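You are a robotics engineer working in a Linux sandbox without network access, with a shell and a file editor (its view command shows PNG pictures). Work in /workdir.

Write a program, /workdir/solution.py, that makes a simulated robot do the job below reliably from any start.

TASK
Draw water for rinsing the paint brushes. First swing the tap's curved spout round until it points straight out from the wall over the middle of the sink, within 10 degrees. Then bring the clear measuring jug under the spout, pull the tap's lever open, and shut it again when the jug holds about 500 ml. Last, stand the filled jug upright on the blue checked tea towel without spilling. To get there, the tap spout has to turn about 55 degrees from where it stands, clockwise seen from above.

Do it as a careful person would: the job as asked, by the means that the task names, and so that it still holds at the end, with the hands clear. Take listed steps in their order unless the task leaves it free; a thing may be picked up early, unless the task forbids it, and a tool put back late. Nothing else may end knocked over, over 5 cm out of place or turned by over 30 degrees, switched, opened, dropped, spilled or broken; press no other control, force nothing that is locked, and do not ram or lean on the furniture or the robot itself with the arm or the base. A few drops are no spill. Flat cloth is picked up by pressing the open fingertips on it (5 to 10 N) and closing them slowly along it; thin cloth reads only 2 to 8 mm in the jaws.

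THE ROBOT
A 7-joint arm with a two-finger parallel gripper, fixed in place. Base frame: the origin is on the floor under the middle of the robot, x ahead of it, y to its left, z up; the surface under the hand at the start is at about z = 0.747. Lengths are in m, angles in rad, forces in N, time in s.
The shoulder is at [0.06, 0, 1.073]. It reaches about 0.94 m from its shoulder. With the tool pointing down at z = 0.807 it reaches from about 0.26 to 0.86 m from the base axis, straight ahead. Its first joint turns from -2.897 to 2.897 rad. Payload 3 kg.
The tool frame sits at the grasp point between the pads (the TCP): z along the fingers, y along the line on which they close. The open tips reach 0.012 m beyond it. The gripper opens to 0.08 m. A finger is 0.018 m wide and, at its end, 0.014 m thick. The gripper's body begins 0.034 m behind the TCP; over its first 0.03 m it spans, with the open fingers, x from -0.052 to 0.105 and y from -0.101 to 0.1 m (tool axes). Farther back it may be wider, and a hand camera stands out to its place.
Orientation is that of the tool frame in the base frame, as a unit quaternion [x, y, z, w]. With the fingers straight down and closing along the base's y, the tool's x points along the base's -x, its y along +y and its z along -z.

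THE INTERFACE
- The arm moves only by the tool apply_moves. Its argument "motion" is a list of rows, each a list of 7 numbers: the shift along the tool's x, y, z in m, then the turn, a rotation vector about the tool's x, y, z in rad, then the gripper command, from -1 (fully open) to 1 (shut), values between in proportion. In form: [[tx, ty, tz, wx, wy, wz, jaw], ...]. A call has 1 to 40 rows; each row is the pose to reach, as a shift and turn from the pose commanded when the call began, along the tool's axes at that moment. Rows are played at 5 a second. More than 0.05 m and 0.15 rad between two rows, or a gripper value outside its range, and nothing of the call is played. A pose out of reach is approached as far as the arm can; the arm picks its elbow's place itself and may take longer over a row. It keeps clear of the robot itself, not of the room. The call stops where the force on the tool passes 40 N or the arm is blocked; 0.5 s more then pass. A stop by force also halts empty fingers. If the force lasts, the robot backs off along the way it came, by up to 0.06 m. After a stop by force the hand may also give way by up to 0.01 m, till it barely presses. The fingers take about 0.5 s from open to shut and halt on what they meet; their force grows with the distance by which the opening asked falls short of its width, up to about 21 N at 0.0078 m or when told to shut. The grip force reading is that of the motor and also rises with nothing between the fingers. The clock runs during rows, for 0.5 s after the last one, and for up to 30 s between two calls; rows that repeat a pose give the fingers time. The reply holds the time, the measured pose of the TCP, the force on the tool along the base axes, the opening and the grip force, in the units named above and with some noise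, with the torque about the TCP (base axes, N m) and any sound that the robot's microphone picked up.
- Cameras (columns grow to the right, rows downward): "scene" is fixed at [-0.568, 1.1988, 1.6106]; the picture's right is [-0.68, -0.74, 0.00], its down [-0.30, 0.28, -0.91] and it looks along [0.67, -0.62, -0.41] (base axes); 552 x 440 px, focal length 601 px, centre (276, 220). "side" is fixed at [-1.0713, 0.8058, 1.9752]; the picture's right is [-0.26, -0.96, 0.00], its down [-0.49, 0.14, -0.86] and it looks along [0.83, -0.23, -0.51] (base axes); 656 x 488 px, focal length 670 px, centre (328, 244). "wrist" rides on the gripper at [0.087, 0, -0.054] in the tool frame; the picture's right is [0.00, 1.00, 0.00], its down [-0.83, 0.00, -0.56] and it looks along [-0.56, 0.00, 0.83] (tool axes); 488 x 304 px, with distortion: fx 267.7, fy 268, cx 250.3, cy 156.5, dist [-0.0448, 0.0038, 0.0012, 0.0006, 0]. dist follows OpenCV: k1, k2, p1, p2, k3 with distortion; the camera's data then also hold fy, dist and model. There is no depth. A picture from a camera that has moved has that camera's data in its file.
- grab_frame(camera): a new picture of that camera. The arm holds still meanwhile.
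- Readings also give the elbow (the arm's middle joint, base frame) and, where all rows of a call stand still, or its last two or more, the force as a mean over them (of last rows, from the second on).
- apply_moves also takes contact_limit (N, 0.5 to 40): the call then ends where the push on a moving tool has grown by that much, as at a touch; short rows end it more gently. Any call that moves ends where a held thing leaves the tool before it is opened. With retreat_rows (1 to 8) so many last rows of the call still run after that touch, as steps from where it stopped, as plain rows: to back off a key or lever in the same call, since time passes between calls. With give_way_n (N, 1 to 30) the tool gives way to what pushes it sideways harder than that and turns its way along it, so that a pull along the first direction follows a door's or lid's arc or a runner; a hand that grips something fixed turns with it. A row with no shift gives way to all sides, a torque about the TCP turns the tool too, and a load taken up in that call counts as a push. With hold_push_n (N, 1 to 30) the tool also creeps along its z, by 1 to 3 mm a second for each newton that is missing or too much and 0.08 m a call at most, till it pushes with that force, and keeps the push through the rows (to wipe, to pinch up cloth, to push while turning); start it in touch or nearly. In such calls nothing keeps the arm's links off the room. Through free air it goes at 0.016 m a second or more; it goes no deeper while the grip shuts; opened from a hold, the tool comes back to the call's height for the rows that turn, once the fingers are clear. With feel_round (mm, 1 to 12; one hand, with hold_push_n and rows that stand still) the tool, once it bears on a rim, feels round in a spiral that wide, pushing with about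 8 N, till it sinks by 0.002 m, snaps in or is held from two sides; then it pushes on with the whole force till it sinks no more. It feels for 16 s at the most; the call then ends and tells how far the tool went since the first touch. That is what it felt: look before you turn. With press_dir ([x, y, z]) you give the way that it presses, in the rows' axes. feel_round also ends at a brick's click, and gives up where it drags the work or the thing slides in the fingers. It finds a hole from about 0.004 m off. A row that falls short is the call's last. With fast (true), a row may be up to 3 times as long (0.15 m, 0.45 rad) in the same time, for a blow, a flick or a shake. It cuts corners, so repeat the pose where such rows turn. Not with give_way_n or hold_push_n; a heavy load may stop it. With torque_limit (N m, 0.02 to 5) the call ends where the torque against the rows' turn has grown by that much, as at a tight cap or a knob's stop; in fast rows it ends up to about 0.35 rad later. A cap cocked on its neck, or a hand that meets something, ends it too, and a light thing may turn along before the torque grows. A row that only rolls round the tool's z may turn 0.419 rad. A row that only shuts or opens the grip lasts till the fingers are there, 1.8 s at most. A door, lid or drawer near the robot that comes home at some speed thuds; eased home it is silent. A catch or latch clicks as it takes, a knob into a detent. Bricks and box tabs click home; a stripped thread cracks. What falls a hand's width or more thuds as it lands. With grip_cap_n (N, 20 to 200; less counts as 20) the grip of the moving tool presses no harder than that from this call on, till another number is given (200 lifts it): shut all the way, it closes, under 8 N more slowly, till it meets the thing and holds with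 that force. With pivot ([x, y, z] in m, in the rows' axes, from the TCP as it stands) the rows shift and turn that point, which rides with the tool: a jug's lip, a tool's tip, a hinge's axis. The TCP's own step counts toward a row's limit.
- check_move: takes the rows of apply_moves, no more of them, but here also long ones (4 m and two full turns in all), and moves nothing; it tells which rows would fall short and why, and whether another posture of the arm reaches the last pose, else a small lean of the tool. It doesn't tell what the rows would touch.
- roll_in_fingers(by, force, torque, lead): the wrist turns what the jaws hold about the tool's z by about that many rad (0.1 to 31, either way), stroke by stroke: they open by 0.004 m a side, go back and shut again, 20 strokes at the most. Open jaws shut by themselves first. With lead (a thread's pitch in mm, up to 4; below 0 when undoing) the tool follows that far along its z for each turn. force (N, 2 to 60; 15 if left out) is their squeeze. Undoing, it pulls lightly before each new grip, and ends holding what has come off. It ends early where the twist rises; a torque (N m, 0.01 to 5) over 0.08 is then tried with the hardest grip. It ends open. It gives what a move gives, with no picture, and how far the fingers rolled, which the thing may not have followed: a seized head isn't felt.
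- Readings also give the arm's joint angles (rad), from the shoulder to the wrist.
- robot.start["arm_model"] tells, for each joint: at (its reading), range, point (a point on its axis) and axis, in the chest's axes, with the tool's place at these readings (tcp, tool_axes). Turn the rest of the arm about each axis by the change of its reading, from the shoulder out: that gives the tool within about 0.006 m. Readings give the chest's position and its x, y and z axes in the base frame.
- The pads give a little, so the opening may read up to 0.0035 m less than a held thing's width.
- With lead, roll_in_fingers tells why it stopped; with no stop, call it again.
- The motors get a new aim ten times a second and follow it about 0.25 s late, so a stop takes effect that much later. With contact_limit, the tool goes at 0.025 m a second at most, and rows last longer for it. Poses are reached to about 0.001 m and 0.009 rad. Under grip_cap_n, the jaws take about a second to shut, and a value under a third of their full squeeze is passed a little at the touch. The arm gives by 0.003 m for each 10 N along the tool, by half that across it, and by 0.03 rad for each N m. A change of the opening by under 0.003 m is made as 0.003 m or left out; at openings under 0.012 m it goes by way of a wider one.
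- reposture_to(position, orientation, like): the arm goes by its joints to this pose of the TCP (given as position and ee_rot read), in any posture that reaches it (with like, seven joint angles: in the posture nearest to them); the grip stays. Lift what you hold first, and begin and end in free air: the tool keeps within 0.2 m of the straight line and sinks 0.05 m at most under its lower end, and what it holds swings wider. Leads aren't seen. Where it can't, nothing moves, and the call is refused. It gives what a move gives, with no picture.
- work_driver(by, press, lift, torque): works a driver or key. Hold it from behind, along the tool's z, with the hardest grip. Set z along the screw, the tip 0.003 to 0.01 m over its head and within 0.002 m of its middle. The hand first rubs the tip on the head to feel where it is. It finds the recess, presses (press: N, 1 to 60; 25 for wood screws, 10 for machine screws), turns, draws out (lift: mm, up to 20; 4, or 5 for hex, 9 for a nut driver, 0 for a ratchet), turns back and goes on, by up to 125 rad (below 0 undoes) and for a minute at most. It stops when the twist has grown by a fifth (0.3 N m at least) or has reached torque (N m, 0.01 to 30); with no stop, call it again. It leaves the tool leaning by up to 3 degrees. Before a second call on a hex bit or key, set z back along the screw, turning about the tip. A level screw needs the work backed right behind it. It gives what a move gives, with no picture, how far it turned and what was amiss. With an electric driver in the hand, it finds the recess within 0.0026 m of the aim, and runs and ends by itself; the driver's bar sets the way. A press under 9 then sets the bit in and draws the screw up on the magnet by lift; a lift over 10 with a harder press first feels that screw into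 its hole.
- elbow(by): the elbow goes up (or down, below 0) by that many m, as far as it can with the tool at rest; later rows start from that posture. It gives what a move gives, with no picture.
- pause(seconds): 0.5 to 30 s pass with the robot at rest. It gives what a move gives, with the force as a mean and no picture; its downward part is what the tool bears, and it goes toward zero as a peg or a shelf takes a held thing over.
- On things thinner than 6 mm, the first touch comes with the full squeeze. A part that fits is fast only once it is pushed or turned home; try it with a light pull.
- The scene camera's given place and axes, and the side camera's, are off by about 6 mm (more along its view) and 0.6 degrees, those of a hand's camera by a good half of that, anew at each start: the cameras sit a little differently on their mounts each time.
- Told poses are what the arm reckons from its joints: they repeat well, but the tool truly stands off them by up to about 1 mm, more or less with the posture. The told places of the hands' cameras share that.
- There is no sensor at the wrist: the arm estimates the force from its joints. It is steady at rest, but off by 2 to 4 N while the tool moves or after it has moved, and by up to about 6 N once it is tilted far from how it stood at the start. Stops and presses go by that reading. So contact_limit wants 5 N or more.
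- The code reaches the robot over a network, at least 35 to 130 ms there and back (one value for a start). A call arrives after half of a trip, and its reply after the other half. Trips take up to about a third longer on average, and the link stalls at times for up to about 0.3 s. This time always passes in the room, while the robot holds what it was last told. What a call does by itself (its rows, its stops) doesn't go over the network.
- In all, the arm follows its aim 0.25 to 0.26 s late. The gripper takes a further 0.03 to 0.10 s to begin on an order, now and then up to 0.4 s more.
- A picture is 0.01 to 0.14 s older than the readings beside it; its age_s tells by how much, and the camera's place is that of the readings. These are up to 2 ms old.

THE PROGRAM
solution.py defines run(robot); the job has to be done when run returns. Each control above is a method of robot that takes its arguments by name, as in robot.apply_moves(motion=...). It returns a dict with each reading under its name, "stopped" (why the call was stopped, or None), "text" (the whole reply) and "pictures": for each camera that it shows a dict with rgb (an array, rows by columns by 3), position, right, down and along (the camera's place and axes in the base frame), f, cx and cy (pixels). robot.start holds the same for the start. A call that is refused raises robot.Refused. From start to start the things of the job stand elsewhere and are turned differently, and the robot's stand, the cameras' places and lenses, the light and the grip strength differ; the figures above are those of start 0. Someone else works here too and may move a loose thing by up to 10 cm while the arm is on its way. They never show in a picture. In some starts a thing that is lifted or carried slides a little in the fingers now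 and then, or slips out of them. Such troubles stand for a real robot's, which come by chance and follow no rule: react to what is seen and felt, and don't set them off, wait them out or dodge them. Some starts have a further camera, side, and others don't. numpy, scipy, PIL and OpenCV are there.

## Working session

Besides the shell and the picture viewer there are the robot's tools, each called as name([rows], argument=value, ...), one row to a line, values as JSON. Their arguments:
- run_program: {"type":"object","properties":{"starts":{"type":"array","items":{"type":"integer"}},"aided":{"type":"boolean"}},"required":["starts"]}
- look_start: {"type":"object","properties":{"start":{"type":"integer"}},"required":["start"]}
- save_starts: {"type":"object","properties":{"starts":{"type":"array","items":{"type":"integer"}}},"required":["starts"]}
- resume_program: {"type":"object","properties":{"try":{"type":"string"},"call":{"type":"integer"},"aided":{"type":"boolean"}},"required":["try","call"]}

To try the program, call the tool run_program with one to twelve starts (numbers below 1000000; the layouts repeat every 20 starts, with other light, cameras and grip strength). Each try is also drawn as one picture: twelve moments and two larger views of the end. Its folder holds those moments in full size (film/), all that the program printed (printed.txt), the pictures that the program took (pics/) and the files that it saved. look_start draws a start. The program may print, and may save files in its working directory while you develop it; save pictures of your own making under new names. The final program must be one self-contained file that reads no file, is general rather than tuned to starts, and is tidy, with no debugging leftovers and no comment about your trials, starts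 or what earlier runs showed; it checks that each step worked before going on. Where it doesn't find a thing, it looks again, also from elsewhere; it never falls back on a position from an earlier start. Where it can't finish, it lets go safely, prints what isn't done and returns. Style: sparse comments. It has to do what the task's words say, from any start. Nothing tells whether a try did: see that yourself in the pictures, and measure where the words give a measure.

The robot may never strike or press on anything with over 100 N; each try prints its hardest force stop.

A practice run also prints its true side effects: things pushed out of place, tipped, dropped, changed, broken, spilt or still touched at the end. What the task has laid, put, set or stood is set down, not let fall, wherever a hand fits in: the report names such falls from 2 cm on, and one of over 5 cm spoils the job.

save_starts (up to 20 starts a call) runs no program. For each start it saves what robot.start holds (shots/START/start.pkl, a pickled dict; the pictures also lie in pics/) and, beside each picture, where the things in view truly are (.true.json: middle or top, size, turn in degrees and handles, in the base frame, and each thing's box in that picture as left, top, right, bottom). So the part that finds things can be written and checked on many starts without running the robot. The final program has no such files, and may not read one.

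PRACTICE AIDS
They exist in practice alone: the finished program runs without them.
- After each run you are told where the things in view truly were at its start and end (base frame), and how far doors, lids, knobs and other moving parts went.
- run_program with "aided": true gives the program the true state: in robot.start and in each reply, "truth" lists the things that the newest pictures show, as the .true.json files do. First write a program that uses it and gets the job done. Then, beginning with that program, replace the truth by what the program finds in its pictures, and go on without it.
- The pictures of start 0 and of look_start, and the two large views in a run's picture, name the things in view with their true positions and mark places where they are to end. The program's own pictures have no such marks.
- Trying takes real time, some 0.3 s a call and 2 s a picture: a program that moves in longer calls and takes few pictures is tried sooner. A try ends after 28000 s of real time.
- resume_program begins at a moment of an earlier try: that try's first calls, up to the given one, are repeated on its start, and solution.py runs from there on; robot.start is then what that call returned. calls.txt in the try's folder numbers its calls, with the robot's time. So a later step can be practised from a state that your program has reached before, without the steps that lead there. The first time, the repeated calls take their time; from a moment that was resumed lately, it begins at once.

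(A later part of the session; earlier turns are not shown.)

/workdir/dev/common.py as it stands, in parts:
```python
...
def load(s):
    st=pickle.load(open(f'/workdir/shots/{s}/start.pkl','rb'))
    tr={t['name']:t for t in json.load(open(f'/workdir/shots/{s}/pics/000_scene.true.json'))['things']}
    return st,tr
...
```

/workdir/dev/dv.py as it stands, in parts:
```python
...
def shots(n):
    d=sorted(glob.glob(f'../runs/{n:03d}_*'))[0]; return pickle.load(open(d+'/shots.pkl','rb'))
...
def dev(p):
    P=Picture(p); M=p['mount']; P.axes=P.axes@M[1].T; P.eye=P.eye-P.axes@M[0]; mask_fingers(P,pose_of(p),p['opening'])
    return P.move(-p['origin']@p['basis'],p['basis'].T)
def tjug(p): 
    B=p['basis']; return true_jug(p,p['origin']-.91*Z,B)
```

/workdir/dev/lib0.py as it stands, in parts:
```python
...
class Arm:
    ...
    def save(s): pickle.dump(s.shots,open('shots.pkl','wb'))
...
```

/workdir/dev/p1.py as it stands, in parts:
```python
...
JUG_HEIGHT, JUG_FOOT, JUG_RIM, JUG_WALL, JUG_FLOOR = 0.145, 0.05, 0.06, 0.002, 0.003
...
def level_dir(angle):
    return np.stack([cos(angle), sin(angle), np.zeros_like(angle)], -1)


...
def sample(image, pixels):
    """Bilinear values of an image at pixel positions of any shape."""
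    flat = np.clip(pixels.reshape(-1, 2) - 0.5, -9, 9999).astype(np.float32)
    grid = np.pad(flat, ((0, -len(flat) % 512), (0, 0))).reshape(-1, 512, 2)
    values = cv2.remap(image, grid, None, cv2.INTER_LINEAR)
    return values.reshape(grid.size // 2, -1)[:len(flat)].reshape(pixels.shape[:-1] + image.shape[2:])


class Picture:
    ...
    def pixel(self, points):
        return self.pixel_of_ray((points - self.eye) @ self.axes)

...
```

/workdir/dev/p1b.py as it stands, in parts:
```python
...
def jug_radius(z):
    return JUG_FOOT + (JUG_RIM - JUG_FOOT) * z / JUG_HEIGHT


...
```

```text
truly, at the end (base frame, m): tap spout middle [0.601, 0.53, 1.182], turned to 0.3 degrees (shut 0.0, open 60.0); measuring jug middle [0.03, 0.733, 0.986], turned 12.0 degrees; tea towel middle [0.021, 0.726, 0.913], its own corners [[0.22, 0.763, 0.911], [0.215, 0.765, 0.913], [0.211, 0.76, 0.914], [0.208, 0.756, 0.916]], 26% lying open; spray bottle trigger middle [0.194, 0.948, 1.135], turned to -0.0 degrees (shut 0.0, open 20.0); spray bottle middle [0.168, 0.974, 1.045], turned 135.0 degrees
truly, parts that move: tap spout turns from 0 (shut) to 60 (open) degrees: 55 at the start, 0.3 to 55 on the way, 0.3 at the end; tap lever turns from 0 (shut) to 40 (open) degrees: -0 at the start, -0 to 12.9 on the way, -0 at the end; spray bottle trigger turns from 0 (shut) to 20 (open) degrees: -0 at the start, -0 to -0 on the way, -0 at the end
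 take_jug apply p[-261    0  -52] F[ 0  1 -2] op50.2 q-0.0
#111 157.3 take_jug apply p[-260    0  -52] F[ 2  1 -1] op3.4 q-0.0
#112 158.0 carry apply p[-261    1  -35] F[-1  0 -8] op3.4 q-0.0
#113   pic 35 bring_jug/carry/check_hold JUG [-204    5 -155] yaw -81 tilt 1 spout 0.3 lever -0.0 towel [-349  549]
      = find_held_jug (array([-206.7,    2.7, -156.8]), 'tilt', array([ 1.1, -3.5]), 0.23)
#114 160.0 carry apply p[-283   30    8] F[ 1 -1 -7] op3.4 q-0.0
#115   pic 36 bring_jug/carry/check_hold JUG [-225   34 -113] yaw -81 tilt 1 spout 0.3 lever -0.0 towel [-349  549]
      = find_held_jug (array([-228. ,   31.3, -112. ]), 'tilt', array([1.6, 0.5]), 0.16)
#116 162.9 carry apply p[-312   90  153] F[  1   0 -10] op3.4 q0.1
#117   pic 37 bring_jug/carry/check_hold JUG [-255   94   32] yaw -81 tilt 1 spout 0.3 lever -0.0 towel [-349  549]
      = find_held_jug (array([-256.6,   90.6,   34.2]), 'tilt', array([ 0.5, -0.1]), 0.15)
#118 166.1 carry apply p[-317  251  153] F[ 1  0 -9] op3.4 q0.2
#119   pic 38 bring_jug/carry/check_hold JUG [-260  255   32] yaw -81 tilt 1 spout 0.3 lever -0.0 towel [-349  549]
      = find_held_jug (array([-257.7,  259. ,   46.3]), 'tilt', array([-2.1, -8.2]), 0.23)
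#120 170.2 carry apply p[-388  514  156] F[ 2 -1 -9] op3.4 q0.4
#121   pic 39 bring_jug/carry/check_hold JUG [-352  557   36] yaw -32 tilt 1 spout 0.3 towel [-349  549]
      = find_held_jug (array([-354.4,  558.9,   27.2]), 'tilt', array([-0.1,  0.2]), 0.24)
#122 171.8 set_down apply p[-387  513  156] F[ 2  0 -8] op3.4 q0.4
#123 174.9 set_down apply p[-388  513  122] F[ 2  0 -5] op3.4 q0.4 STOP stopped in row 13: the force on the tool changed by as much as was asked; the commanded po
#124 176.5 let_go apply p[-387  514  122] F[3 0 1] op45.2 q0.4
#125 177.8 let_go apply p[-387  514  177] F[1 0 0] op45.2 q0.4
#126 178.8 let_go apply p[-387  514  177] F[1 0 0] op80.2 q0.4
#127 181.2 go_and_shoot repos p[-345  255  364] F[ 2  0 -1] op80.2 q0.1
#128   pic 40 bring_jug/locate_towel/view/go_and_shoot JUG [-353  557    3] yaw -33 tilt 0 spout 0.3 towel [-349  549]
      = find_towel (array([-347.7,  554.7,    4. ]), 0.076)
#129 182.7 go_and_shoot repos p[-406  494  267] F[ 1  1 -1] op80.2 q0.0
#130   pic 41 bring_jug/locate_jug/view_of/view/go_and_shoot JUG [-353  557    3] yaw -33 tilt 0 spout 0.3 towel [-349  549]
      = find_jug (array([-351.3,  556.3,    3. ]), 0.42)
      = find_handle -32
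      = fit_jug [-351.9  556.1    3.1]
Done.
FRAME ERR [ 2.5 -0.5  0.7] -0.04

start 9: the program ran to its end; ended at 155 s after 110 calls; force stops 0; side effects: none; picture: runs/011_start9/film.png
truly, at the start (base frame, m): tap spout middle [0.733, -0.214, 1.182], turned to 55.0 degrees (shut 0.0, open 60.0); measuring jug middle [0.642, 0.223, 0.982], turned 105.0 degrees; tea towel middle [0.428, 0.398, 0.913], its own corners [[0.595, 0.284, 0.911], [0.593, 0.289, 0.913], [0.586, 0.288, 0.914], [0.582, 0.288, 0.916]], 26% lying open
truly, at the end (base frame, m): tap spout middle [0.7, -0.15, 1.182], turned to -0.2 degrees (shut 0.0, open 60.0); measuring jug middle [0.423, 0.415, 0.986], turned 133.0 degrees; tea towel middle [0.428, 0.398, 0.913], its own corners [[0.595, 0.284, 0.911], [0.593, 0.289, 0.913], [0.586, 0.288, 0.914], [0.582, 0.288, 0.916]], 26% lying open; spray bottle trigger middle [0.708, 0.433, 1.135], turned to -0.0 degrees (shut 0.0, open 20.0); spray bottle middle [0.708, 0.47, 1.045], turned 90.0 degrees
truly, parts that move: tap spout turns from 0 (shut) to 60 (open) degrees: 55 at the start, -0.2 to 55 on the way, -0.2 at the end; tap lever turns from 0 (shut) to 40 (open) degrees: -0 at the start, -0 to 12.8 on the way, -0 at the end; spray bottle trigger turns from 0 (shut) to 20 (open) degrees: -0 at the start, -0 to -0 on the way, -0 at the end
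2 q-0.1
#90 127.4 take_jug apply p[-258   -2  -52] F[1 0 2] op50.2 q0.0
#91 129.4 take_jug apply p[-258   -1  -52] F[2 2 2] op4.6 q0.0
#92 130.3 carry apply p[-258   -2  -32] F[ 0  0 -5] op4.6 q0.0
#93   pic 31 bring_jug/carry/check_hold JUG [-200   -4 -153] yaw 85 tilt 1 spout -0.2 lever -0.0 towel [-350  548]
      = find_held_jug (array([-202.8,   -3.2, -150.7]), 'tilt', array([0.5, 0.5]), 0.31)
#94 132.2 carry apply p[-283   30    8] F[-1 -1 -6] op4.6 q0.0
#95   pic 32 bring_jug/carry/check_hold JUG [-223   28 -112] yaw 85 tilt 0 spout -0.2 lever -0.0 towel [-350  548]
      = find_held_jug (array([-224.9,   29.2, -109.2]), 'tilt', array([-0.3,  0.2]), 0.24)
#96 135.2 carry apply p[-312   90  153] F[ 0  0 -5] op4.6 q0.1
#97   pic 33 bring_jug/carry/check_hold JUG [-252   88   34] yaw 85 tilt 1 spout -0.2 lever -0.0 towel [-350  548]
      = find_held_jug (array([-255.3,   88.8,   35.7]), 'tilt', array([-0.2,  0.4]), 0.22)
#98 138.5 carry apply p[-317  250  153] F[ 0 -1 -5] op4.6 q0.3
#99   pic 34 bring_jug/carry/check_hold JUG [-257  247   33] yaw 85 tilt 1 spout -0.2 lever -0.0 towel [-350  548]
      = find_held_jug (array([-261.1,  249.9,   34.2]), 'tilt', array([ 1.1, -0.2]), 0.26)
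#100 142.7 carry apply p[-391  513  156] F[-1 -1 -4] op4.6 q0.6
#101   pic 35 bring_jug/carry/check_hold JUG [-344  552   36] yaw 133 tilt 1 spout -0.2 towel [-350  548]
      = find_held_jug (array([-352.6,  554.1,   36.7]), 'tilt', array([0.8, 1.3]), 0.24)
#102 144.2 set_down apply p[-391  513  157] F[-1 -1 -4] op4.6 q0.6
#103 147.5 set_down apply p[-391  512  122] F[-1 -1  0] op4.2 q0.6 STOP stopped in row 14: the force on the tool changed by as much as was asked; the commanded po
#104 149.0 let_go apply p[-391  512  122] F[0 0 2] op44.5 q0.6
#105 150.4 let_go apply p[-391  512  177] F[ 0 -1  2] op44.5 q0.6
#106 151.3 let_go apply p[-391  512  177] F[ 0 -1  2] op80.2 q0.6
#107 153.7 go_and_shoot repos p[-345  255  364] F[ 0 -2  2] op80.2 q0.0
#108   pic 36 bring_jug/locate_towel/view/go_and_shoot JUG [-343  552    3] yaw 133 tilt 0 spout -0.2 towel [-350  548]
      = find_towel (array([-352.6,  555. ,    4. ]), 0.077)
#109 155.3 go_and_shoot repos p[-409  493  267] F[ 1 -1  1] op80.2 q0.0
#110   pic 37 bring_jug/locate_jug/view_of/view/go_and_shoot JUG [-343  552    3] yaw 133 tilt 0 spout -0.2 towel [-350  548]
      = find_jug (array([-351. ,  559.2,    0. ]), 0.4)
      = find_handle 132
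      = fit_jug [-351.7  557.6    0.9]
Done.
FRAME ERR [ 4.9 -0.6  1. ] 0.33

start 10: the program ran to its end; ended at 187 s after 123 calls; force stops 0; side effects: none; picture: runs/011_start10/film.png
truly, at the start (base frame, m): tap spout middle [0.634, 0.473, 1.182], turned to 55.0 degrees (shut 0.0, open 60.0); measuring jug middle [0.329, 0.808, 0.982], turned -159.0 degrees; tea towel middle [-0.014, 0.69, 0.913], its own corners [[0.184, 0.728, 0.911], [0.18, 0.73, 0.913], [0.176, 0.724, 0.914], [0.172, 0.721, 0.916]], 26% lying open
truly, at the end (base frame, m): tap spout middle [0.566, 0.495, 1.182], turned to 0.2 degrees (shut 0.0, open 60.0); measuring jug middle [-0.04, 0.699, 0.986], turned 175.0 degrees; tea towel middle [-0.014, 0.69, 0.913], its own corners [[0.184, 0.728, 0.911], [0.18, 0.73, 0.913], [0.176, 0.724, 0.914], [0.172, 0.721, 0.916]], 26% lying open; spray bottle trigger middle [0.159, 0.913, 1.135], turned to -0.0 degrees (shut 0.0, open 20.0); spray bottle middle [0.133, 0.939, 1.045], turned 135.0 degrees
truly, parts that move: tap spout turns from 0 (shut) to 60 (open) degrees: 55 at the start, 0.2 to 55 on the way, 0.2 at the end; tap lever turns from 0 (shut) to 40 (open) degrees: -0 at the start, -0 to 13.2 on the way, -0 at the end; spray bottle trigger turns from 0 (shut) to 20 (open) degrees: -0 at the start, -0 to -0 on the way, -0 at the end
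4 q-0.1
#103 156.8 take_jug apply p[-304  -70  -52] F[-1  0  3] op50.4 q0.0
#104 158.6 take_jug apply p[-304  -70  -52] F[-1  0  2] op4.0 q0.0
#105 159.4 carry apply p[-305  -69  -33] F[ 1  1 -2] op4.0 q0.0
#106   pic 33 bring_jug/carry/check_hold JUG [-256  -37 -152] yaw 123 tilt 0 spout 0.2 lever -0.0 towel [-350  548]
      = find_held_jug (array([-261.7,  -35.5, -151.6]), 'tilt', array([0.7, 0.9]), 0.19)
#107 163.1 carry apply p[-282   30    8] F[ 1 -2 -2] op4.0 q0.1
#108   pic 34 bring_jug/carry/check_hold JUG [-223   26 -110] yaw 83 tilt 0 spout 0.2 lever -0.0 towel [-350  548]
      = find_held_jug (array([-228. ,   28.3, -110. ]), 'tilt', array([ 0.2, -0.4]), 0.3)
#109 166.1 carry apply p[-313   90  153] F[ 0 -3 -3] op4.0 q0.1
#110   pic 35 bring_jug/carry/check_hold JUG [-255   85   34] yaw 83 tilt 0 spout 0.2 lever -0.0 towel [-350  548]
      = find_held_jug (array([-256.3,   89. ,   34.2]), 'tilt', array([1.5, 0. ]), 0.29)
#111 169.4 carry apply p[-318  250  153] F[-1 -4 -1] op3.2 q0.3
#112   pic 36 bring_jug/carry/check_hold JUG [-258  248   30] yaw 80 tilt 4 spout 0.2 lever -0.0 towel [-350  548]
      = find_held_jug (array([-260.8,  257. ,   31.8]), 'tilt', array([ 0.2, -6.2]), 0.24)
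#113 173.6 carry apply p[-385  510  157] F[ 0 -2  0] op2.9 q0.5
#114   pic 37 bring_jug/carry/check_hold JUG [-346  553   31] yaw 130 tilt 5 spout 0.2 towel [-350  548]
      = find_held_jug (array([-361.3,  562.5,   29.9]), 'tilt', array([ 9. , -7.3]), 0.21)
#115 175.3 set_down apply p[-386  510  157] F[ 0 -2 -1] op2.9 q0.5
#116 178.4 set_down apply p[-385  511  124] F[-1  0  1] op2.9 q0.5 STOP stopped in row 12: the force on the tool changed by as much as was asked; the commanded po
#117 180.4 let_go apply p[-385  511  125] F[1 1 1] op45.4 q0.5
#118 181.8 let_go apply p[-385  511  180] F[0 0 0] op45.4 q0.5
#119 182.9 let_go apply p[-385  511  180] F[0 0 0] op79.9 q0.5
#120 185.3 go_and_shoot repos p[-344  255  364] F[0 0 0] op79.9 q0.1
#121   pic 38 bring_jug/locate_towel/view/go_and_shoot JUG [-351  559    4] yaw 130 tilt 0 spout 0.2 towel [-350  548]
      = find_towel (array([-349.6,  555.2,    4. ]), 0.076)
#122 187.0 go_and_shoot repos p[-402  490  270] F[-1 -1  0] op79.9 q0.1
#123   pic 39 bring_jug/locate_jug/view_of/view/go_and_shoot JUG [-351  559    4] yaw 130 tilt 0 spout 0.2 towel [-350  548]
      = find_jug (array([-356.6,  563.3,    3. ]), 0.4)
      = find_handle 126
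      = fit_jug [-356.9  561.5    3.9]
Done.
FRAME ERR [ 3.1 -0.8  1.1] 0.11

start 11: the program ran to its end; ended at 155 s after 109 calls; force stops 0; side effects: none; picture: runs/011_start11/film.png
truly, at the start (base frame, m): tap spout middle [0.67, 0.509, 1.182], turned to 55.0 degrees (shut 0.0, open 60.0); measuring jug middle [0.282, 0.812, 0.982], turned -8.0 degrees; tea towel middle [0.021, 0.726, 0.913], its own corners [[0.22, 0.763, 0.911], [0.215, 0.765, 0.913], [0.211, 0.76, 0.914], [0.208, 0.756, 0.916]], 26% lying open
truly, at the end (base frame, m): tap spout middle [0.601, 0.531, 1.182], turned to -0.5 degrees (shut 0.0, open 60.0); measuring jug middle [0.034, 0.739, 0.986], turned 15.0 degrees; tea towel middle [0.021, 0.726, 0.913], its own corners [[0.22, 0.763, 0.911], [0.215, 0.765, 0.913], [0.211, 0.76, 0.914], [0.208, 0.756, 0.916]], 26% lying open; spray bottle trigger middle [0.194, 0.948, 1.135], turned to -0.0 degrees (shut 0.0, open 20.0); spray bottle middle [0.168, 0.974, 1.045], turned 135.0 degrees
truly, parts that move: tap spout turns from 0 (shut) to 60 (open) degrees: 55 at the start, -0.5 to 55 on the way, -0.5 at the end; tap lever turns from 0 (shut) to 40 (open) degrees: -0 at the start, -0 to 13.1 on the way, -0 at the end; spray bottle trigger turns from 0 (shut) to 20 (open) degrees: -0 at the start, -0 to -0 on the way, -0 at the end
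q-0.0
#89 127.3 take_jug apply p[-257    4  -53] F[1 2 2] op50.4 q-0.0
#90 129.1 take_jug apply p[-258    4  -53] F[0 2 2] op2.9 q-0.0
#91 129.9 carry apply p[-258    4  -33] F[ 2  0 -6] op2.9 q-0.0
#92   pic 30 bring_jug/carry/check_hold JUG [-199    9 -152] yaw -79 tilt 1 spout -0.5 lever -0.0 towel [-349  549]
      = find_held_jug (array([-203.1,    4.2, -152.8]), 'tilt', array([1.1, 0.6]), 0.31)
#93 132.1 carry apply p[-282   29    8] F[ 2  0 -5] op2.9 q0.0
#94   pic 31 bring_jug/carry/check_hold JUG [-222   33 -110] yaw -79 tilt 0 spout -0.5 lever -0.0 towel [-349  549]
      = find_held_jug (array([-226.4,   29.5, -111.2]), 'tilt', array([0.7, 0.6]), 0.26)
#95 135.0 carry apply p[-313   90  153] F[ 0  1 -5] op2.9 q0.1
#96   pic 32 bring_jug/carry/check_hold JUG [-252   94   35] yaw -79 tilt 0 spout -0.5 lever -0.0 towel [-349  549]
      = find_held_jug (array([-254.9,   90. ,   35. ]), 'tilt', array([-0.5,  0.5]), 0.24)
#97 138.2 carry apply p[-317  250  153] F[ 0 -1 -5] op2.9 q0.2
#98   pic 33 bring_jug/carry/check_hold JUG [-256  254   35] yaw -79 tilt 0 spout -0.5 lever -0.0 towel [-349  549]
      = find_held_jug (array([-252.5,  288.9,   19.7]), 'tilt', array([ -3.4, -17.9]), 0.31)
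#99 142.3 carry apply p[-388  513  157] F[ 0  0 -6] op2.9 q0.4
#100   pic 34 bring_jug/carry/check_hold JUG [-346  557   39] yaw -30 tilt 0 spout -0.5 towel [-349  549]
      = find_held_jug (array([-350.2,  557.1,   40.8]), 'tilt', array([ 0.2, -0.7]), 0.24)
#101 143.8 set_down apply p[-388  513  157] F[ 0  0 -6] op2.9 q0.4
#102 147.0 set_down apply p[-388  513  122] F[ 0  0 -4] op2.9 q0.4 STOP stopped in row 13: the force on the tool changed by as much as was asked; the commanded po
#103 148.5 let_go apply p[-388  514  122] F[ 0 -1  0] op44.9 q0.4
#104 149.9 let_go apply p[-389  514  176] F[ 0  0 -1] op44.9 q0.4
#105 150.8 let_go apply p[-388  513  176] F[0 0 0] op79.9 q0.4
#106 153.1 go_and_shoot repos p[-345  255  364] F[-1  1  1] op79.9 q0.1
#107   pic 35 bring_jug/locate_towel/view/go_and_shoot JUG [-346  557    3] yaw -30 tilt 0 spout -0.5 towel [-349  549]
      = find_towel (array([-350.6,  555.1,    4. ]), 0.076)
#108 154.6 go_and_shoot repos p[-406  494  266] F[0 1 0] op79.9 q0.0
#109   pic 36 bring_jug/locate_jug/view_of/view/go_and_shoot JUG [-346  557    3] yaw -30 tilt 0 spout -0.5 towel [-349  549]
      = find_jug (array([-346.8,  557.2,    3. ]), 0.4)
      = find_handle -28
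      = fit_jug [-348.3  555.9    3.7]
Done.
FRAME ERR [5.8 2.1 2.5] 0.09

start 12: the program ran to its end; ended at 158 s after 104 calls; force stops 0; side effects: none; picture: runs/011_start12/film.png
truly, at the start (base frame, m): tap spout middle [0.833, -0.164, 1.182], turned to 55.0 degrees (shut 0.0, open 60.0); measuring jug middle [0.726, 0.325, 0.982], turned 177.0 degrees; tea towel middle [0.528, 0.448, 0.913], its own corners [[0.694, 0.335, 0.911], [0.693, 0.339, 0.913], [0.686, 0.338, 0.914], [0.682, 0.338, 0.916]], 26% lying open
truly, at the end (base frame, m): tap spout middle [0.8, -0.101, 1.182], turned to 0.7 degrees (shut 0.0, open 60.0); measuring jug middle [0.514, 0.45, 0.986], turned -176.0 degrees; tea towel middle [0.528, 0.448, 0.913], its own corners [[0.693, 0.334, 0.911], [0.692, 0.34, 0.913], [0.686, 0.338, 0.914], [0.682, 0.338, 0.916]], 26% lying open; spray bottle trigger middle [0.808, 0.483, 1.135], turned to -0.0 degrees (shut 0.0, open 20.0); spray bottle middle [0.808, 0.52, 1.045], turned 90.0 degrees
truly, parts that move: tap spout turns from 0 (shut) to 60 (open) degrees: 55 at the start, 0.7 to 55 on the way, 0.7 at the end; tap lever turns from 0 (shut) to 40 (open) degrees: -0 at the start, -0 to 14.2 on the way, -0 at the end; spray bottle trigger turns from 0 (shut) to 20 (open) degrees: -0 at the start, -0 to -0 on the way, -0 at the end
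q-0.0
#84 129.6 take_jug apply p[-260    1  -52] F[ 0 -1 -2] op49.8 q-0.0
#85 131.6 take_jug apply p[-260    1  -52] F[ 2 -1 -1] op4.3 q-0.0
#86 132.9 carry apply p[-261    0  -33] F[ 0  0 -8] op4.3 q-0.0
#87   pic 28 bring_jug/carry/check_hold JUG [-205   -2 -151] yaw 140 tilt 0 spout 0.7 lever -0.0 towel [-350  548]
      = find_held_jug (array([-205.3,    1.1, -151.5]), 'tilt', array([0.2, 0.6]), 0.27)
#88 134.9 carry apply p[-283   29    8] F[ 0  1 -9] op4.3 q0.0
#89   pic 29 bring_jug/carry/check_hold JUG [-226   26 -111] yaw 140 tilt 0 spout 0.7 lever -0.0 towel [-350  548]
      = find_held_jug (array([-226.9,   29.6, -111.7]), 'tilt', array([0.5, 0.8]), 0.18)
#90 138.0 carry apply p[-312   90  152] F[ 0  0 -8] op4.3 q0.1
#91   pic 30 bring_jug/carry/check_hold JUG [-256   86   33] yaw 140 tilt 0 spout 0.7 lever -0.0 towel [-350  548]
      = find_held_jug (array([-257.2,   90.2,   25.5]), 'tilt', array([1.3, 1. ]), 0.21)
#92 141.4 carry apply p[-317  250  152] F[ 0  0 -8] op4.3 q0.2
#93   pic 31 bring_jug/carry/check_hold JUG [-261  246   32] yaw 140 tilt 0 spout 0.7 lever -0.0 towel [-350  548]
      = find_held_jug (array([-261.3,  250.6,   33.4]), 'tilt', array([0.6, 0.4]), 0.22)
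#94 145.6 carry apply p[-387  514  157] F[ 0  0 -7] op4.3 q0.5
#95   pic 32 bring_jug/carry/check_hold JUG [-347  551   37] yaw -176 tilt 0 spout 0.7 towel [-350  548]
      = find_held_jug (array([-348.5,  553.6,   37.8]), 'tilt', array([0.3, 0.9]), 0.22)
#96 147.2 set_down apply p[-387  514  157] F[ 0  0 -8] op4.3 q0.5
#97 150.3 set_down apply p[-387  514  122] F[-1  0 -5] op4.3 q0.5 STOP stopped in row 13: the force on the tool changed by as much as was asked; the commanded po
#98 151.9 let_go apply p[-387  514  123] F[-1  0 -1] op44.2 q0.5
#99 153.3 let_go apply p[-387  514  177] F[ 0  0 -3] op44.2 q0.5
#100 154.3 let_go apply p[-387  514  177] F[ 0  0 -3] op79.9 q0.5
#101 156.5 go_and_shoot repos p[-344  255  364] F[ 2 -1  0] op79.9 q0.0
#102   pic 33 bring_jug/locate_towel/view/go_and_shoot JUG [-347  551    3] yaw -176 tilt 0 spout 0.7 towel [-350  548]
      = find_towel (array([-346.4,  554.3,    4. ]), 0.075)
#103 158.2 go_and_shoot repos p[-406  496  267] F[ 1  1 -1] op79.9 q0.1
#104   pic 34 bring_jug/locate_jug/view_of/view/go_and_shoot JUG [-347  551    3] yaw -176 tilt 0 spout 0.7 towel [-350  548]
      = find_jug (array([-348. ,  552.7,    3. ]), 0.38)
      = find_handle 172
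      = fit_jug [-348.1  552.3    4.4]
Done.
FRAME ERR [-1.  -2.5 -0.2] -0.05

start 13: the program ran to its end; ended at 187 s after 128 calls; force stops 0; side effects: none; picture: runs/011_start13/film.png
truly, at the start (base frame, m): tap spout middle [0.67, 0.438, 1.182], turned to 55.0 degrees (shut 0.0, open 60.0); measuring jug middle [0.363, 0.752, 0.982], turned 121.0 degrees; tea towel middle [0.021, 0.655, 0.913], its own corners [[0.22, 0.692, 0.911], [0.215, 0.694, 0.913], [0.211, 0.689, 0.914], [0.208, 0.686, 0.916]], 26% lying open
truly, at the end (base frame, m): tap spout middle [0.601, 0.46, 1.182], turned to 0.1 degrees (shut 0.0, open 60.0); measuring jug middle [0.006, 0.668, 0.986], turned 150.0 degrees; tea towel middle [0.021, 0.655, 0.913], its own corners [[0.22, 0.692, 0.911], [0.215, 0.694, 0.913], [0.211, 0.688, 0.914], [0.208, 0.686, 0.916]], 26% lying open; spray bottle trigger middle [0.194, 0.878, 1.135], turned to -0.0 degrees (shut 0.0, open 20.0); spray bottle middle [0.168, 0.904, 1.045], turned 135.0 degrees
truly, parts that move: tap spout turns from 0 (shut) to 60 (open) degrees: 55 at the start, 0.1 to 55 on the way, 0.1 at the end; tap lever turns from 0 (shut) to 40 (open) degrees: -0 at the start, -0 to 13.4 on the way, -0 at the end; spray bottle trigger turns from 0 (shut) to 20 (open) degrees: -0 at the start, -0 to -0 on the way, -0 at the end
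0
#108 159.0 take_jug apply p[-261    4  -52] F[0 0 0] op49.9 q0.0
#109 161.0 take_jug apply p[-261    3  -52] F[-1 -1  1] op2.8 q0.0
#110 161.9 carry apply p[-261    3  -32] F[ 0 -1 -8] op2.8 q0.0
#111   pic 36 bring_jug/carry/check_hold JUG [-206    0 -153] yaw 56 tilt 1 spout 0.1 lever -0.0 towel [-350  548]
      = find_held_jug (array([-204.4,    7.7, -162. ]), 'tilt', array([0.3, 1.3]), 0.26)
#112 163.9 carry apply p[-283   31    8] F[ 1  0 -7] op2.8 q0.1
#113   pic 37 bring_jug/carry/check_hold JUG [-228   28 -112] yaw 56 tilt 0 spout 0.1 lever -0.0 towel [-350  548]
      = find_held_jug (array([-203.9,   60. , -111.3]), 'tilt', array([-10.9, -15.9]), 0.13)
#114 166.9 carry apply p[-313   90  153] F[ 0  0 -7] op2.8 q0.1
#115   pic 38 bring_jug/carry/check_hold JUG [-257   87   33] yaw 56 tilt 0 spout 0.1 lever -0.0 towel [-350  548]
      = find_held_jug (array([-232.2,  116.7,   36.4]), 'tilt', array([-11.4, -15.9]), 0.17)
#116 170.1 carry apply p[-317  250  153] F[-1 -1 -6] op2.8 q0.3
#117   pic 39 bring_jug/carry/check_hold JUG [-262  247   34] yaw 56 tilt 0 spout 0.1 lever -0.0 towel [-350  548]
      = find_held_jug (array([-260.8,  252.2,   33.3]), 'tilt', array([0.5, 0.2]), 0.23)
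#118 174.2 carry apply p[-388  512  157] F[ 0 -1 -6] op2.8 q0.6
#119   pic 40 bring_jug/carry/check_hold JUG [-347  551   38] yaw 105 tilt 0 spout 0.1 towel [-350  548]
      = find_held_jug (array([-351.8,  555.7,   36.3]), 'tilt', array([0. , 0.6]), 0.17)
#120 175.8 set_down apply p[-388  512  157] F[ 0 -1 -6] op2.8 q0.6
#121 179.1 set_down apply p[-388  511  122] F[ 1 -2 -3] op2.8 q0.6 STOP stopped in row 13: the force on the tool changed by as much as was asked; the commanded po
#122 180.7 let_go apply p[-388  511  122] F[ 1 -1  1] op44.6 q0.6
#123 182.0 let_go apply p[-387  511  176] F[1 0 0] op44.6 q0.6
#124 183.0 let_go apply p[-387  511  177] F[2 0 0] op79.7 q0.6
#125 185.3 go_and_shoot repos p[-345  255  364] F[-1  0  2] op79.7 q0.0
#126   pic 41 bring_jug/locate_towel/view/go_and_shoot JUG [-347  551    3] yaw 105 tilt 0 spout 0.1 towel [-350  548]
      = find_towel (array([-350.3,  554.7,    4. ]), 0.075)
#127 187.0 go_and_shoot repos p[-406  491  267] F[ 0 -1  0] op79.7 q0.2
#128   pic 42 bring_jug/locate_jug/view_of/view/go_and_shoot JUG [-347  551    3] yaw 105 tilt 0 spout 0.1 towel [-350  548]
      = find_jug (array([-349.1,  555.5,    3. ]), 0.38)
      = find_handle 102
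      = fit_jug [-349.9  555.5    2.9]
Done.
FRAME ERR [ 1.5 -0.2  0.7] 0.13
```

```bash
cd /workdir/runs; for s in 1 2 4 5 7 8 9 10 11 12 13; do echo -n "$s: "; grep -E "^volume" 011_start$s/printed.txt | cut -c7-11 | tr '\n' ' '; grep flow 011_start$s/printed.txt | tail -1 | awk '{printf "rate %s ", $4}';  grep -c flow 011_start$s/printed.txt; done; grep -v "  = find_\(handle\|bottle\|held\)" 011_start10/printed.txt | sed -n '30,125p' | cut -c1-150 | sed 's/bring_jug\///; s/ towel \[.*//; s/go_and_shoot//; s/spout 0.2//' | grep -v "pause\|read_volume\|find_level\|fit_jug"
```

```text
1:  539.  539. rate 19.9 5
2:  506.  509. rate 20.3 6
4:  496.  493. rate 22.0 5
5:  491.  491. rate 21.2 6
7:  506.  506. rate 20.7 6
8:  537.  537. rate 20.3 7
9:  506.  506. rate 20.0 7
10:  None  None 0
11:  468.  468. rate 23.2 5
12:  530.  533. rate 21.7 4
13:  513.  511. rate 21.0 6
#21 33.0  repos p[-115  333  241] F[-2 -1  3] op79.9 q0.0
#22   pic 8 locate_jug/view_of/view/ JUG [ -8 382   0] yaw 156 tilt 0  lever -0.0
      = find_jug (array([-11.2, 385.8,  -3. ]), 0.63)
#23 36.2 take_jug repos p[-42 339 187] F[2 0 0] op79.9 q-0.1
#24   pic 9 take_jug JUG [ -8 382   0] yaw 156 tilt 0  lever -0.0
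      = find_jug (array([-15.1, 383. ,   0. ]), 0.37)
#25 38.0 take_jug apply p[-47 336 181] F[2 0 1] op50.0 q-0.1
#26 40.8 take_jug apply p[-47 335 126] F[ 0 -1  3] op50.0 q-0.0
#27 42.8 take_jug apply p[-47 335 126] F[-1 -2  3] op3.2 q-0.0
#28 44.0 carry apply p[-47 336 161] F[ 0  0 -1] op3.2 q0.0
#29   pic 10 carry/check_hold JUG [-10 379  32] yaw 155 tilt 1  lever -0.0
#30 46.9 carry apply p[-173  339  158] F[1 0 1] op3.2 q0.0
#31   pic 11 carry/check_hold JUG [-136  382   28] yaw 156 tilt 2  lever -0.0
#32 48.5 set_down apply p[-173  338  158] F[2 0 1] op3.2 q0.0
#33 51.6 set_down apply p[-172  338  127] F[ 1 -1  1] op3.2 q0.0 STOP stopped in row 12: the force on the tool changed by as much as was asked; the co
#34 52.9 set_down apply p[-173  338  127] F[ 0 -1  2] op3.2 q0.0 STOP stopped in row 3: the force on the tool changed by as much as was asked; the com
#35 54.5 let_go apply p[-173  338  126] F[0 0 2] op44.6 q0.0
#36 55.9 let_go apply p[-172  338  182] F[ 0  1 -2] op44.6 q0.0
#37 57.0 let_go apply p[-172  338  182] F[ 1  0 -2] op79.6 q0.0
#38 59.7  repos p[-212  344  264] F[ 1 -2  0] op79.6 q0.1
#39   pic 12 locate_jug/view_of/view/ JUG [-135  382    0] yaw 155 tilt 0 
      = find_jug (array([-141.6,  383.1,    0. ]), 0.66)
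#40 63.0 take_jug repos p[-191  355  182] F[-1  0  2] op79.6 q0.1
#41   pic 13 take_jug JUG [-135  382    0] yaw 155 tilt 0 
      = find_jug (array([-141.8,  387. ,   -3. ]), 0.34)
#42 64.2 take_jug apply p[-192  357  171] F[ 0 -1  1] op49.7 q0.1
#43 67.0 take_jug apply p[-191  358  115] F[ 0 -2  1] op49.7 q0.1
#44 69.0 take_jug apply p[-191  358  116] F[ 0 -2  2] op3.2 q0.1
#45 70.0 carry apply p[-192  358  150] F[ 1 -1  0] op3.2 q0.1
#46   pic 14 carry/check_hold JUG [-136  382   34] yaw 155 tilt 0 
#47 73.4 carry apply p[-317  250  153] F[ 1  0 -1] op2.9 q0.0
#48   pic 15 carry/check_hold JUG [-257  246   34] yaw 124 tilt 2  lever -0.0
#49 76.8 carry apply p[-312   89  153] F[-1  1  0] op2.9 q-0.2
#50   pic 16 carry/check_hold JUG [-252   86   34] yaw 124 tilt 2  lever -0.0
#51 79.9 carry apply p[-282   30    8] F[-1  0 -1] op2.9 q-0.2
#52   pic 17 carry/check_hold JUG [-222   27 -110] yaw 124 tilt 2  lever -0.0
#53 82.0 carry apply p[-257    0  -33] F[-1 -1  0] op2.9 q-0.2
#54   pic 18 carry/check_hold JUG [-197   -3 -151] yaw 124 tilt 2  lever -0.0
#55 83.6 set_down apply p[-257    0  -32] F[-1 -1  0] op2.9 q-0.2
#56 86.0 set_down apply p[-257    0  -53] F[0 1 0] op2.9 q-0.2 STOP stopped in row 9: the force on the tool changed by as much as was asked; the comma
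#57 87.6 let_go apply p[-257    0  -53] F[0 1 1] op45.0 q-0.2
#58 89.0 let_go apply p[-257   -1    2] F[ 0 -1  0] op45.0 q-0.3
#59 90.0 let_go apply p[-257    0    2] F[1 0 0] op79.9 q-0.3
#60 93.1  repos p[-316    1   75] F[0 0 0] op79.9 q-0.0
#61   pic 19 locate_jug/view_of/view/ JUG [-196   -2 -170] yaw 124 tilt 0  lever -0.0
      = find_jug (array([-195.6,   -0.7, -173. ]), 0.63)
#62 96.2 fill repos p[-275  -76   23] F[-1  1  0] op79.9 q-0.1
#63   pic 20 fill JUG [-255  -35 -170] yaw 125 tilt 0  lever -0.0
      = find_jug (array([-259.6,  -31.5, -170. ]), 0.59)
#64 99.5 open_lever apply p[-34 -96 157] F[-1 -2  2] op40.0 q[0.43, 0.5, 0.09, 1.64, 1.46, 0.88, -1.99]
#65 102.2 open_lever apply p[  0 -65 138] F[ 1 -1  1] op40.0 q[0.48, 0.6, 0.12, 1.52, 1.46, 0.82, -1.98]
#66 103.6 open_lever apply p[ -2 -62 138] F[-3  0  0] op11.5 q[0.48, 0.59, 0.12, 1.53, 1.46, 0.82, -1.96]
#67 106.4 open_lever apply p[-21 -62 136] F[-13   3   2] op11.5 q[0.4, 0.55, 0.19, 1.65, 1.7, 0.86, -2.32]
#68 108.0 open_lever apply p[-21 -62 136] F[-1 -4  2] op40.3 q[0.39, 0.55, 0.19, 1.66, 1.7, 0.86, -2.33]
#69 109.0 open_lever apply p[-49 -89 145] F[ 1 -3  2] op40.3 q[0.35, 0.47, 0.18, 1.75, 1.7, 0.9, -2.36]
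#70 112.1 fill apply p[-275  -75   23] F[ 3 -3  2] op79.9 q0.1
#85 123.7 shut_lever apply p[-43 -76 128] F[-2 -4  2] op0.0 q[0.4, 0.5, 0.16, 1.7, 1.5, 0.83, -2.08]
#86 126.9 shut_lever apply p[-18 -78 131] F[-4 -5  1] op0.0 q[0.42, 0.56, 0.16, 1.59, 1.47, 0.82, -2.02] STOP stopped in row 13: the force on the tool
#87 128.1 shut_lever apply p[-18 -78 131] F[ 0 -5  1] op0.0 q[0.42, 0.56, 0.16, 1.6, 1.47, 0.82, -2.02] STOP stopped in row 3: the force on the tool c
#88 129.1 shut_lever apply p[-57 -75 130] F[ 3 -3  1] op0.0 q[0.38, 0.45, 0.18, 1.76, 1.52, 0.83, -2.09]
#89 132.2 fill apply p[-275  -72   23] F[ 1 -2  2] op79.6 q0.1
volume None
```

```bash
cd /workdir/runs; grep -v "  = find_\(handle\|bottle\|held\)" 011_start13/printed.txt | sed -n '30,78p' | cut -c1-170 | sed 's/bring_jug\///; s/ towel \[.*//; s/go_and_shoot//; s/spout 0.1//' | grep -v "pause\|read_volume\|find_level\|fit_jug"
```

```text
#21 31.5  repos p[-121  328  259] F[1 0 0] op79.7 q0.0
#22   pic 8 locate_jug/view_of/view/ JUG [-44 358   0] yaw 76 tilt 0  lever -0.0
      = find_jug (array([-45.4, 361.3,   0. ]), 0.45)
#23 35.6 take_jug repos p[-99 340 184] F[ 0 -1  0] op79.7 q0.0
#24   pic 9 take_jug JUG [-16 447   0] yaw 76 tilt 0  lever -0.0
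      = find_jug (array([-18.8, 456.6,  -3. ]), 0.37)
#25 38.7  repos p[-124  329  263] F[ 1 -1  0] op79.7 q0.0
#26   pic 10 locate_jug/view_of/view/ JUG [-16 447   0] yaw 76 tilt 0 
      = find_jug (array([-16.8, 451.6,   0. ]), 0.45)
#27 42.0 take_jug repos p[-74 449 191] F[-1 -1  1] op79.7 q0.0
#28   pic 11 take_jug JUG [-16 447   0] yaw 76 tilt 0 
      = find_jug (array([-17.3, 453.6,   0. ]), 0.23)
#29 43.2 take_jug apply p[-75 452 181] F[0 0 0] op49.6 q0.0
#30 46.0 take_jug apply p[-75 451 127] F[0 0 2] op49.6 q0.0
#31 47.9 take_jug apply p[-75 451 127] F[0 1 2] op3.1 q0.0
#32 48.9 carry apply p[-76 451 161] F[-1  0  0] op3.1 q0.0
#33   pic 12 carry/check_hold JUG [-18 452  33] yaw 80 tilt 0 
#34 51.7 carry apply p[-205  449  161] F[-1 -1  0] op3.1 q0.0
#35   pic 13 carry/check_hold JUG [-146  451   33] yaw 80 tilt 0 
#36 53.3 set_down apply p[-204  449  161] F[-1 -1  0] op3.1 q0.0
#37 56.5 set_down apply p[-204  449  129] F[-1 -1  1] op3.1 q0.0 STOP stopped in row 13: the force on the tool changed by as much as was asked; the commanded po
#38 58.0 let_go apply p[-204  449  129] F[-1 -1  0] op45.3 q0.0
#39 59.4 let_go apply p[-204  450  184] F[-1  0  0] op45.3 q0.0
#40 60.4 let_go apply p[-204  450  184] F[-1  0  0] op80.0 q0.0
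#41 62.9  repos p[-219  407  266] F[ 1  0 -1] op80.0 q0.0
#42   pic 14 locate_jug/view_of/view/ JUG [-145  450   -1] yaw 80 tilt 2 
      = find_jug (array([-145.4,  453.8,    3. ]), 0.41)
#43 66.0 take_jug repos p[-193  425  184] F[ 1 -1 -1] op80.0 q0.1
#44   pic 15 take_jug JUG [-145  450   -1] yaw 80 tilt 2 
      = find_jug (array([-144.5,  459.7,   -3. ]), 0.25)
#45 67.6 take_jug apply p[-193  430  170] F[-1 -1  0] op49.9 q0.1
#46 70.4 take_jug apply p[-193  430  115] F[ 0 -1  1] op49.9 q0.0
#47 72.4 take_jug apply p[-193  429  115] F[ 0 -1  1] op3.1 q0.0
#48 73.4 carry apply p[-193  430  150] F[ 1  0 -1] op3.1 q0.1
#49   pic 16 carry/check_hold JUG [-145  458   36] yaw 87 tilt 1 
#50 77.0 carry apply p[-317  250  153] F[ 0  0 -1] op3.1 q-0.0
#51   pic 17 carry/check_hold JUG [-262  250   39] yaw 55 tilt 1 
#52 80.3 carry apply p[-312   89  153] F[ 1 -1 -1] op3.1 q-0.2
#53   pic 18 carry/check_hold JUG [-258   89   39] yaw 55 tilt 1  lever -0.0
#54 83.3 carry apply p[-283   30    8] F[ 0 -1 -2] op3.1 q-0.3
#55   pic 19 carry/check_hold JUG [-227   29 -105] yaw 55 tilt 1  lever -0.0
#56 85.4 carry apply p[-257    1  -32] F[ 0 -1 -1] op3.1 q-0.3
#57   pic 20 carry/check_hold JUG [-202    0 -146] yaw 55 tilt 1  lever -0.0
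```

```bash
cd /workdir/dev; cat >> dv.py <<'EOF'
def shots2(n,s): return pickle.load(open(f'../runs/{n:03d}_start{s}/shots.pkl','rb'))
EOF
cat > t17.py <<'EOF'
from dv import *
def maps(empty,picture,foot):
    heights = np.arange(0, JUG_HEIGHT, 0.0005)
    around = np.arctan2(*(picture.eye - foot)[1::-1]) + np.r_[np.linspace(-1.1, 1.1, 60), np.linspace(2, 2 * pi - 2, 60)]
    wall = foot + (jug_radius(heights) - JUG_WALL)[:, None, None] * level_dir(around) + heights[:, None, None] * Z
    now, before = (np.log(sample(p.rgb, p.pixel(wall)) + 5) @ [-1, 0.5, 0.5] for p in (picture, empty))
    tint = np.float32(np.clip(now - before - np.median(now - before), -0.15, 0.15))
    step = cv2.filter2D(tint, -1, np.r_[np.ones(8), 0, -np.ones(8)][:, None] / 8)
    return heights,-step[:, :60].mean(1), step[:, 60:].mean(1),tint
if __name__=='__main__':
  rows=[]
  for s in (1,2,8,11,12):
    S=shots2(11,s); e=[p for p in S if p['where']=='fill'][0]; V=[p for p in S if 'read_volume' in p['where']]
    E=dev(e); foot=V[0]['foot']; print(s,'foot err',((foot-tjug(V[0])[0])*1e3).round(1)); out=[]; ims=[]
    for p in V:
        h,n,f,t=maps(E,dev(p),foot); k=f.argmax(); k2=np.argmax(n-(np.abs(h-h[k]+.003)>.007)); out.append((p['clock']-V[0]['clock'],h[k]*1e3,h[k2]*1e3,f[k]*1e3,n[k2]*1e3))
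        ims.append(np.clip(128+t[:190][::-1]*1500,0,255))
    print(np.array(out).T.round(1))
    rows.append(np.pad(np.hstack(ims),((0,4),(0,1440-120*len(ims)))))
  Image.fromarray(np.vstack(rows).astype(np.uint8)).save('t.png')
EOF
python3 t17.py
```

```text
1 foot err [1.9 0.8 0.8]
[[ 0.   1.2  2.4  3.6  4.8  6.   7.2 27.6 31.3]
 [31.  34.5 37.  40.5 44.  46.  49.  70.  70. ]
 [27.5 32.  34.  36.5 39.5 42.5 45.5 70.5 70.5]
 [44.1 36.8 40.7 45.1 45.5 45.6 41.1 42.  41.9]
 [44.3 38.3 39.6 31.9 30.6 33.1 32.3 31.8 30.3]]
2 foot err [1.2 3.1 1. ]
[[ 0.   1.1  2.2  3.4  4.5  5.6  6.8  7.9 25.9 29.5]
 [28.  31.5 34.5 38.5 40.  42.  46.  48.5 67.  67.5]
 [23.  26.  29.5 32.5 34.5 37.  40.  43.5 66.  66. ]
 [49.8 46.3 46.9 55.8 58.8 52.9 45.2 46.6 46.7 45.8]
 [43.5 39.3 33.1 33.1 26.4 28.7 35.3 36.7 26.8 30.4]]
8 foot err [ 0.5 -1.1  0.1]
[[ 0.   1.2  2.3  3.4  4.5  5.6  6.7  7.9  9.  28.4 32.1]
 [28.5 31.  33.5 37.5 41.5 41.  45.5 47.5 53.  70.5 70.5]
 [23.  24.5 27.  31.5 34.5 35.  39.5 42.  44.  69.5 69.5]
 [45.4 34.9 47.8 52.7 34.1 45.4 51.8 49.5 31.5 37.3 41.3]
 [41.2 29.4 34.8 18.8 30.3 24.4 29.1 41.1 26.4 29.3 29.2]]
11 foot err [3.4 0.4 2. ]
[[ 0.   1.1  2.2  3.3  4.4  5.5  6.6 24.1 27.7]
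 [28.  32.5 34.  36.5 41.  43.  47.5 63.  63. ]
 [21.  25.5 26.  29.  32.  37.  40.  61.  61. ]
 [42.4 53.9 45.9 41.8 34.2 45.1 31.7 44.2 42.7]
 [30.1 29.6 27.8 20.6 12.2 20.8 31.4 17.1 18.2]]
12 foot err [-0.9  5.5 -0.1]
[[ 0.   1.1  2.3  3.4  4.6  5.9 24.5 28.2]
 [31.  35.5 38.  39.5 45.  48.5 70.  70.5]
 [25.  27.  31.  34.  38.5 39.5 68.5 68.5]
 [43.7 34.7 43.9 27.9 34.6 38.9 52.2 51.3]
 [36.7 38.1 34.7 19.5 32.3 31.2 29.1 28.7]]
```

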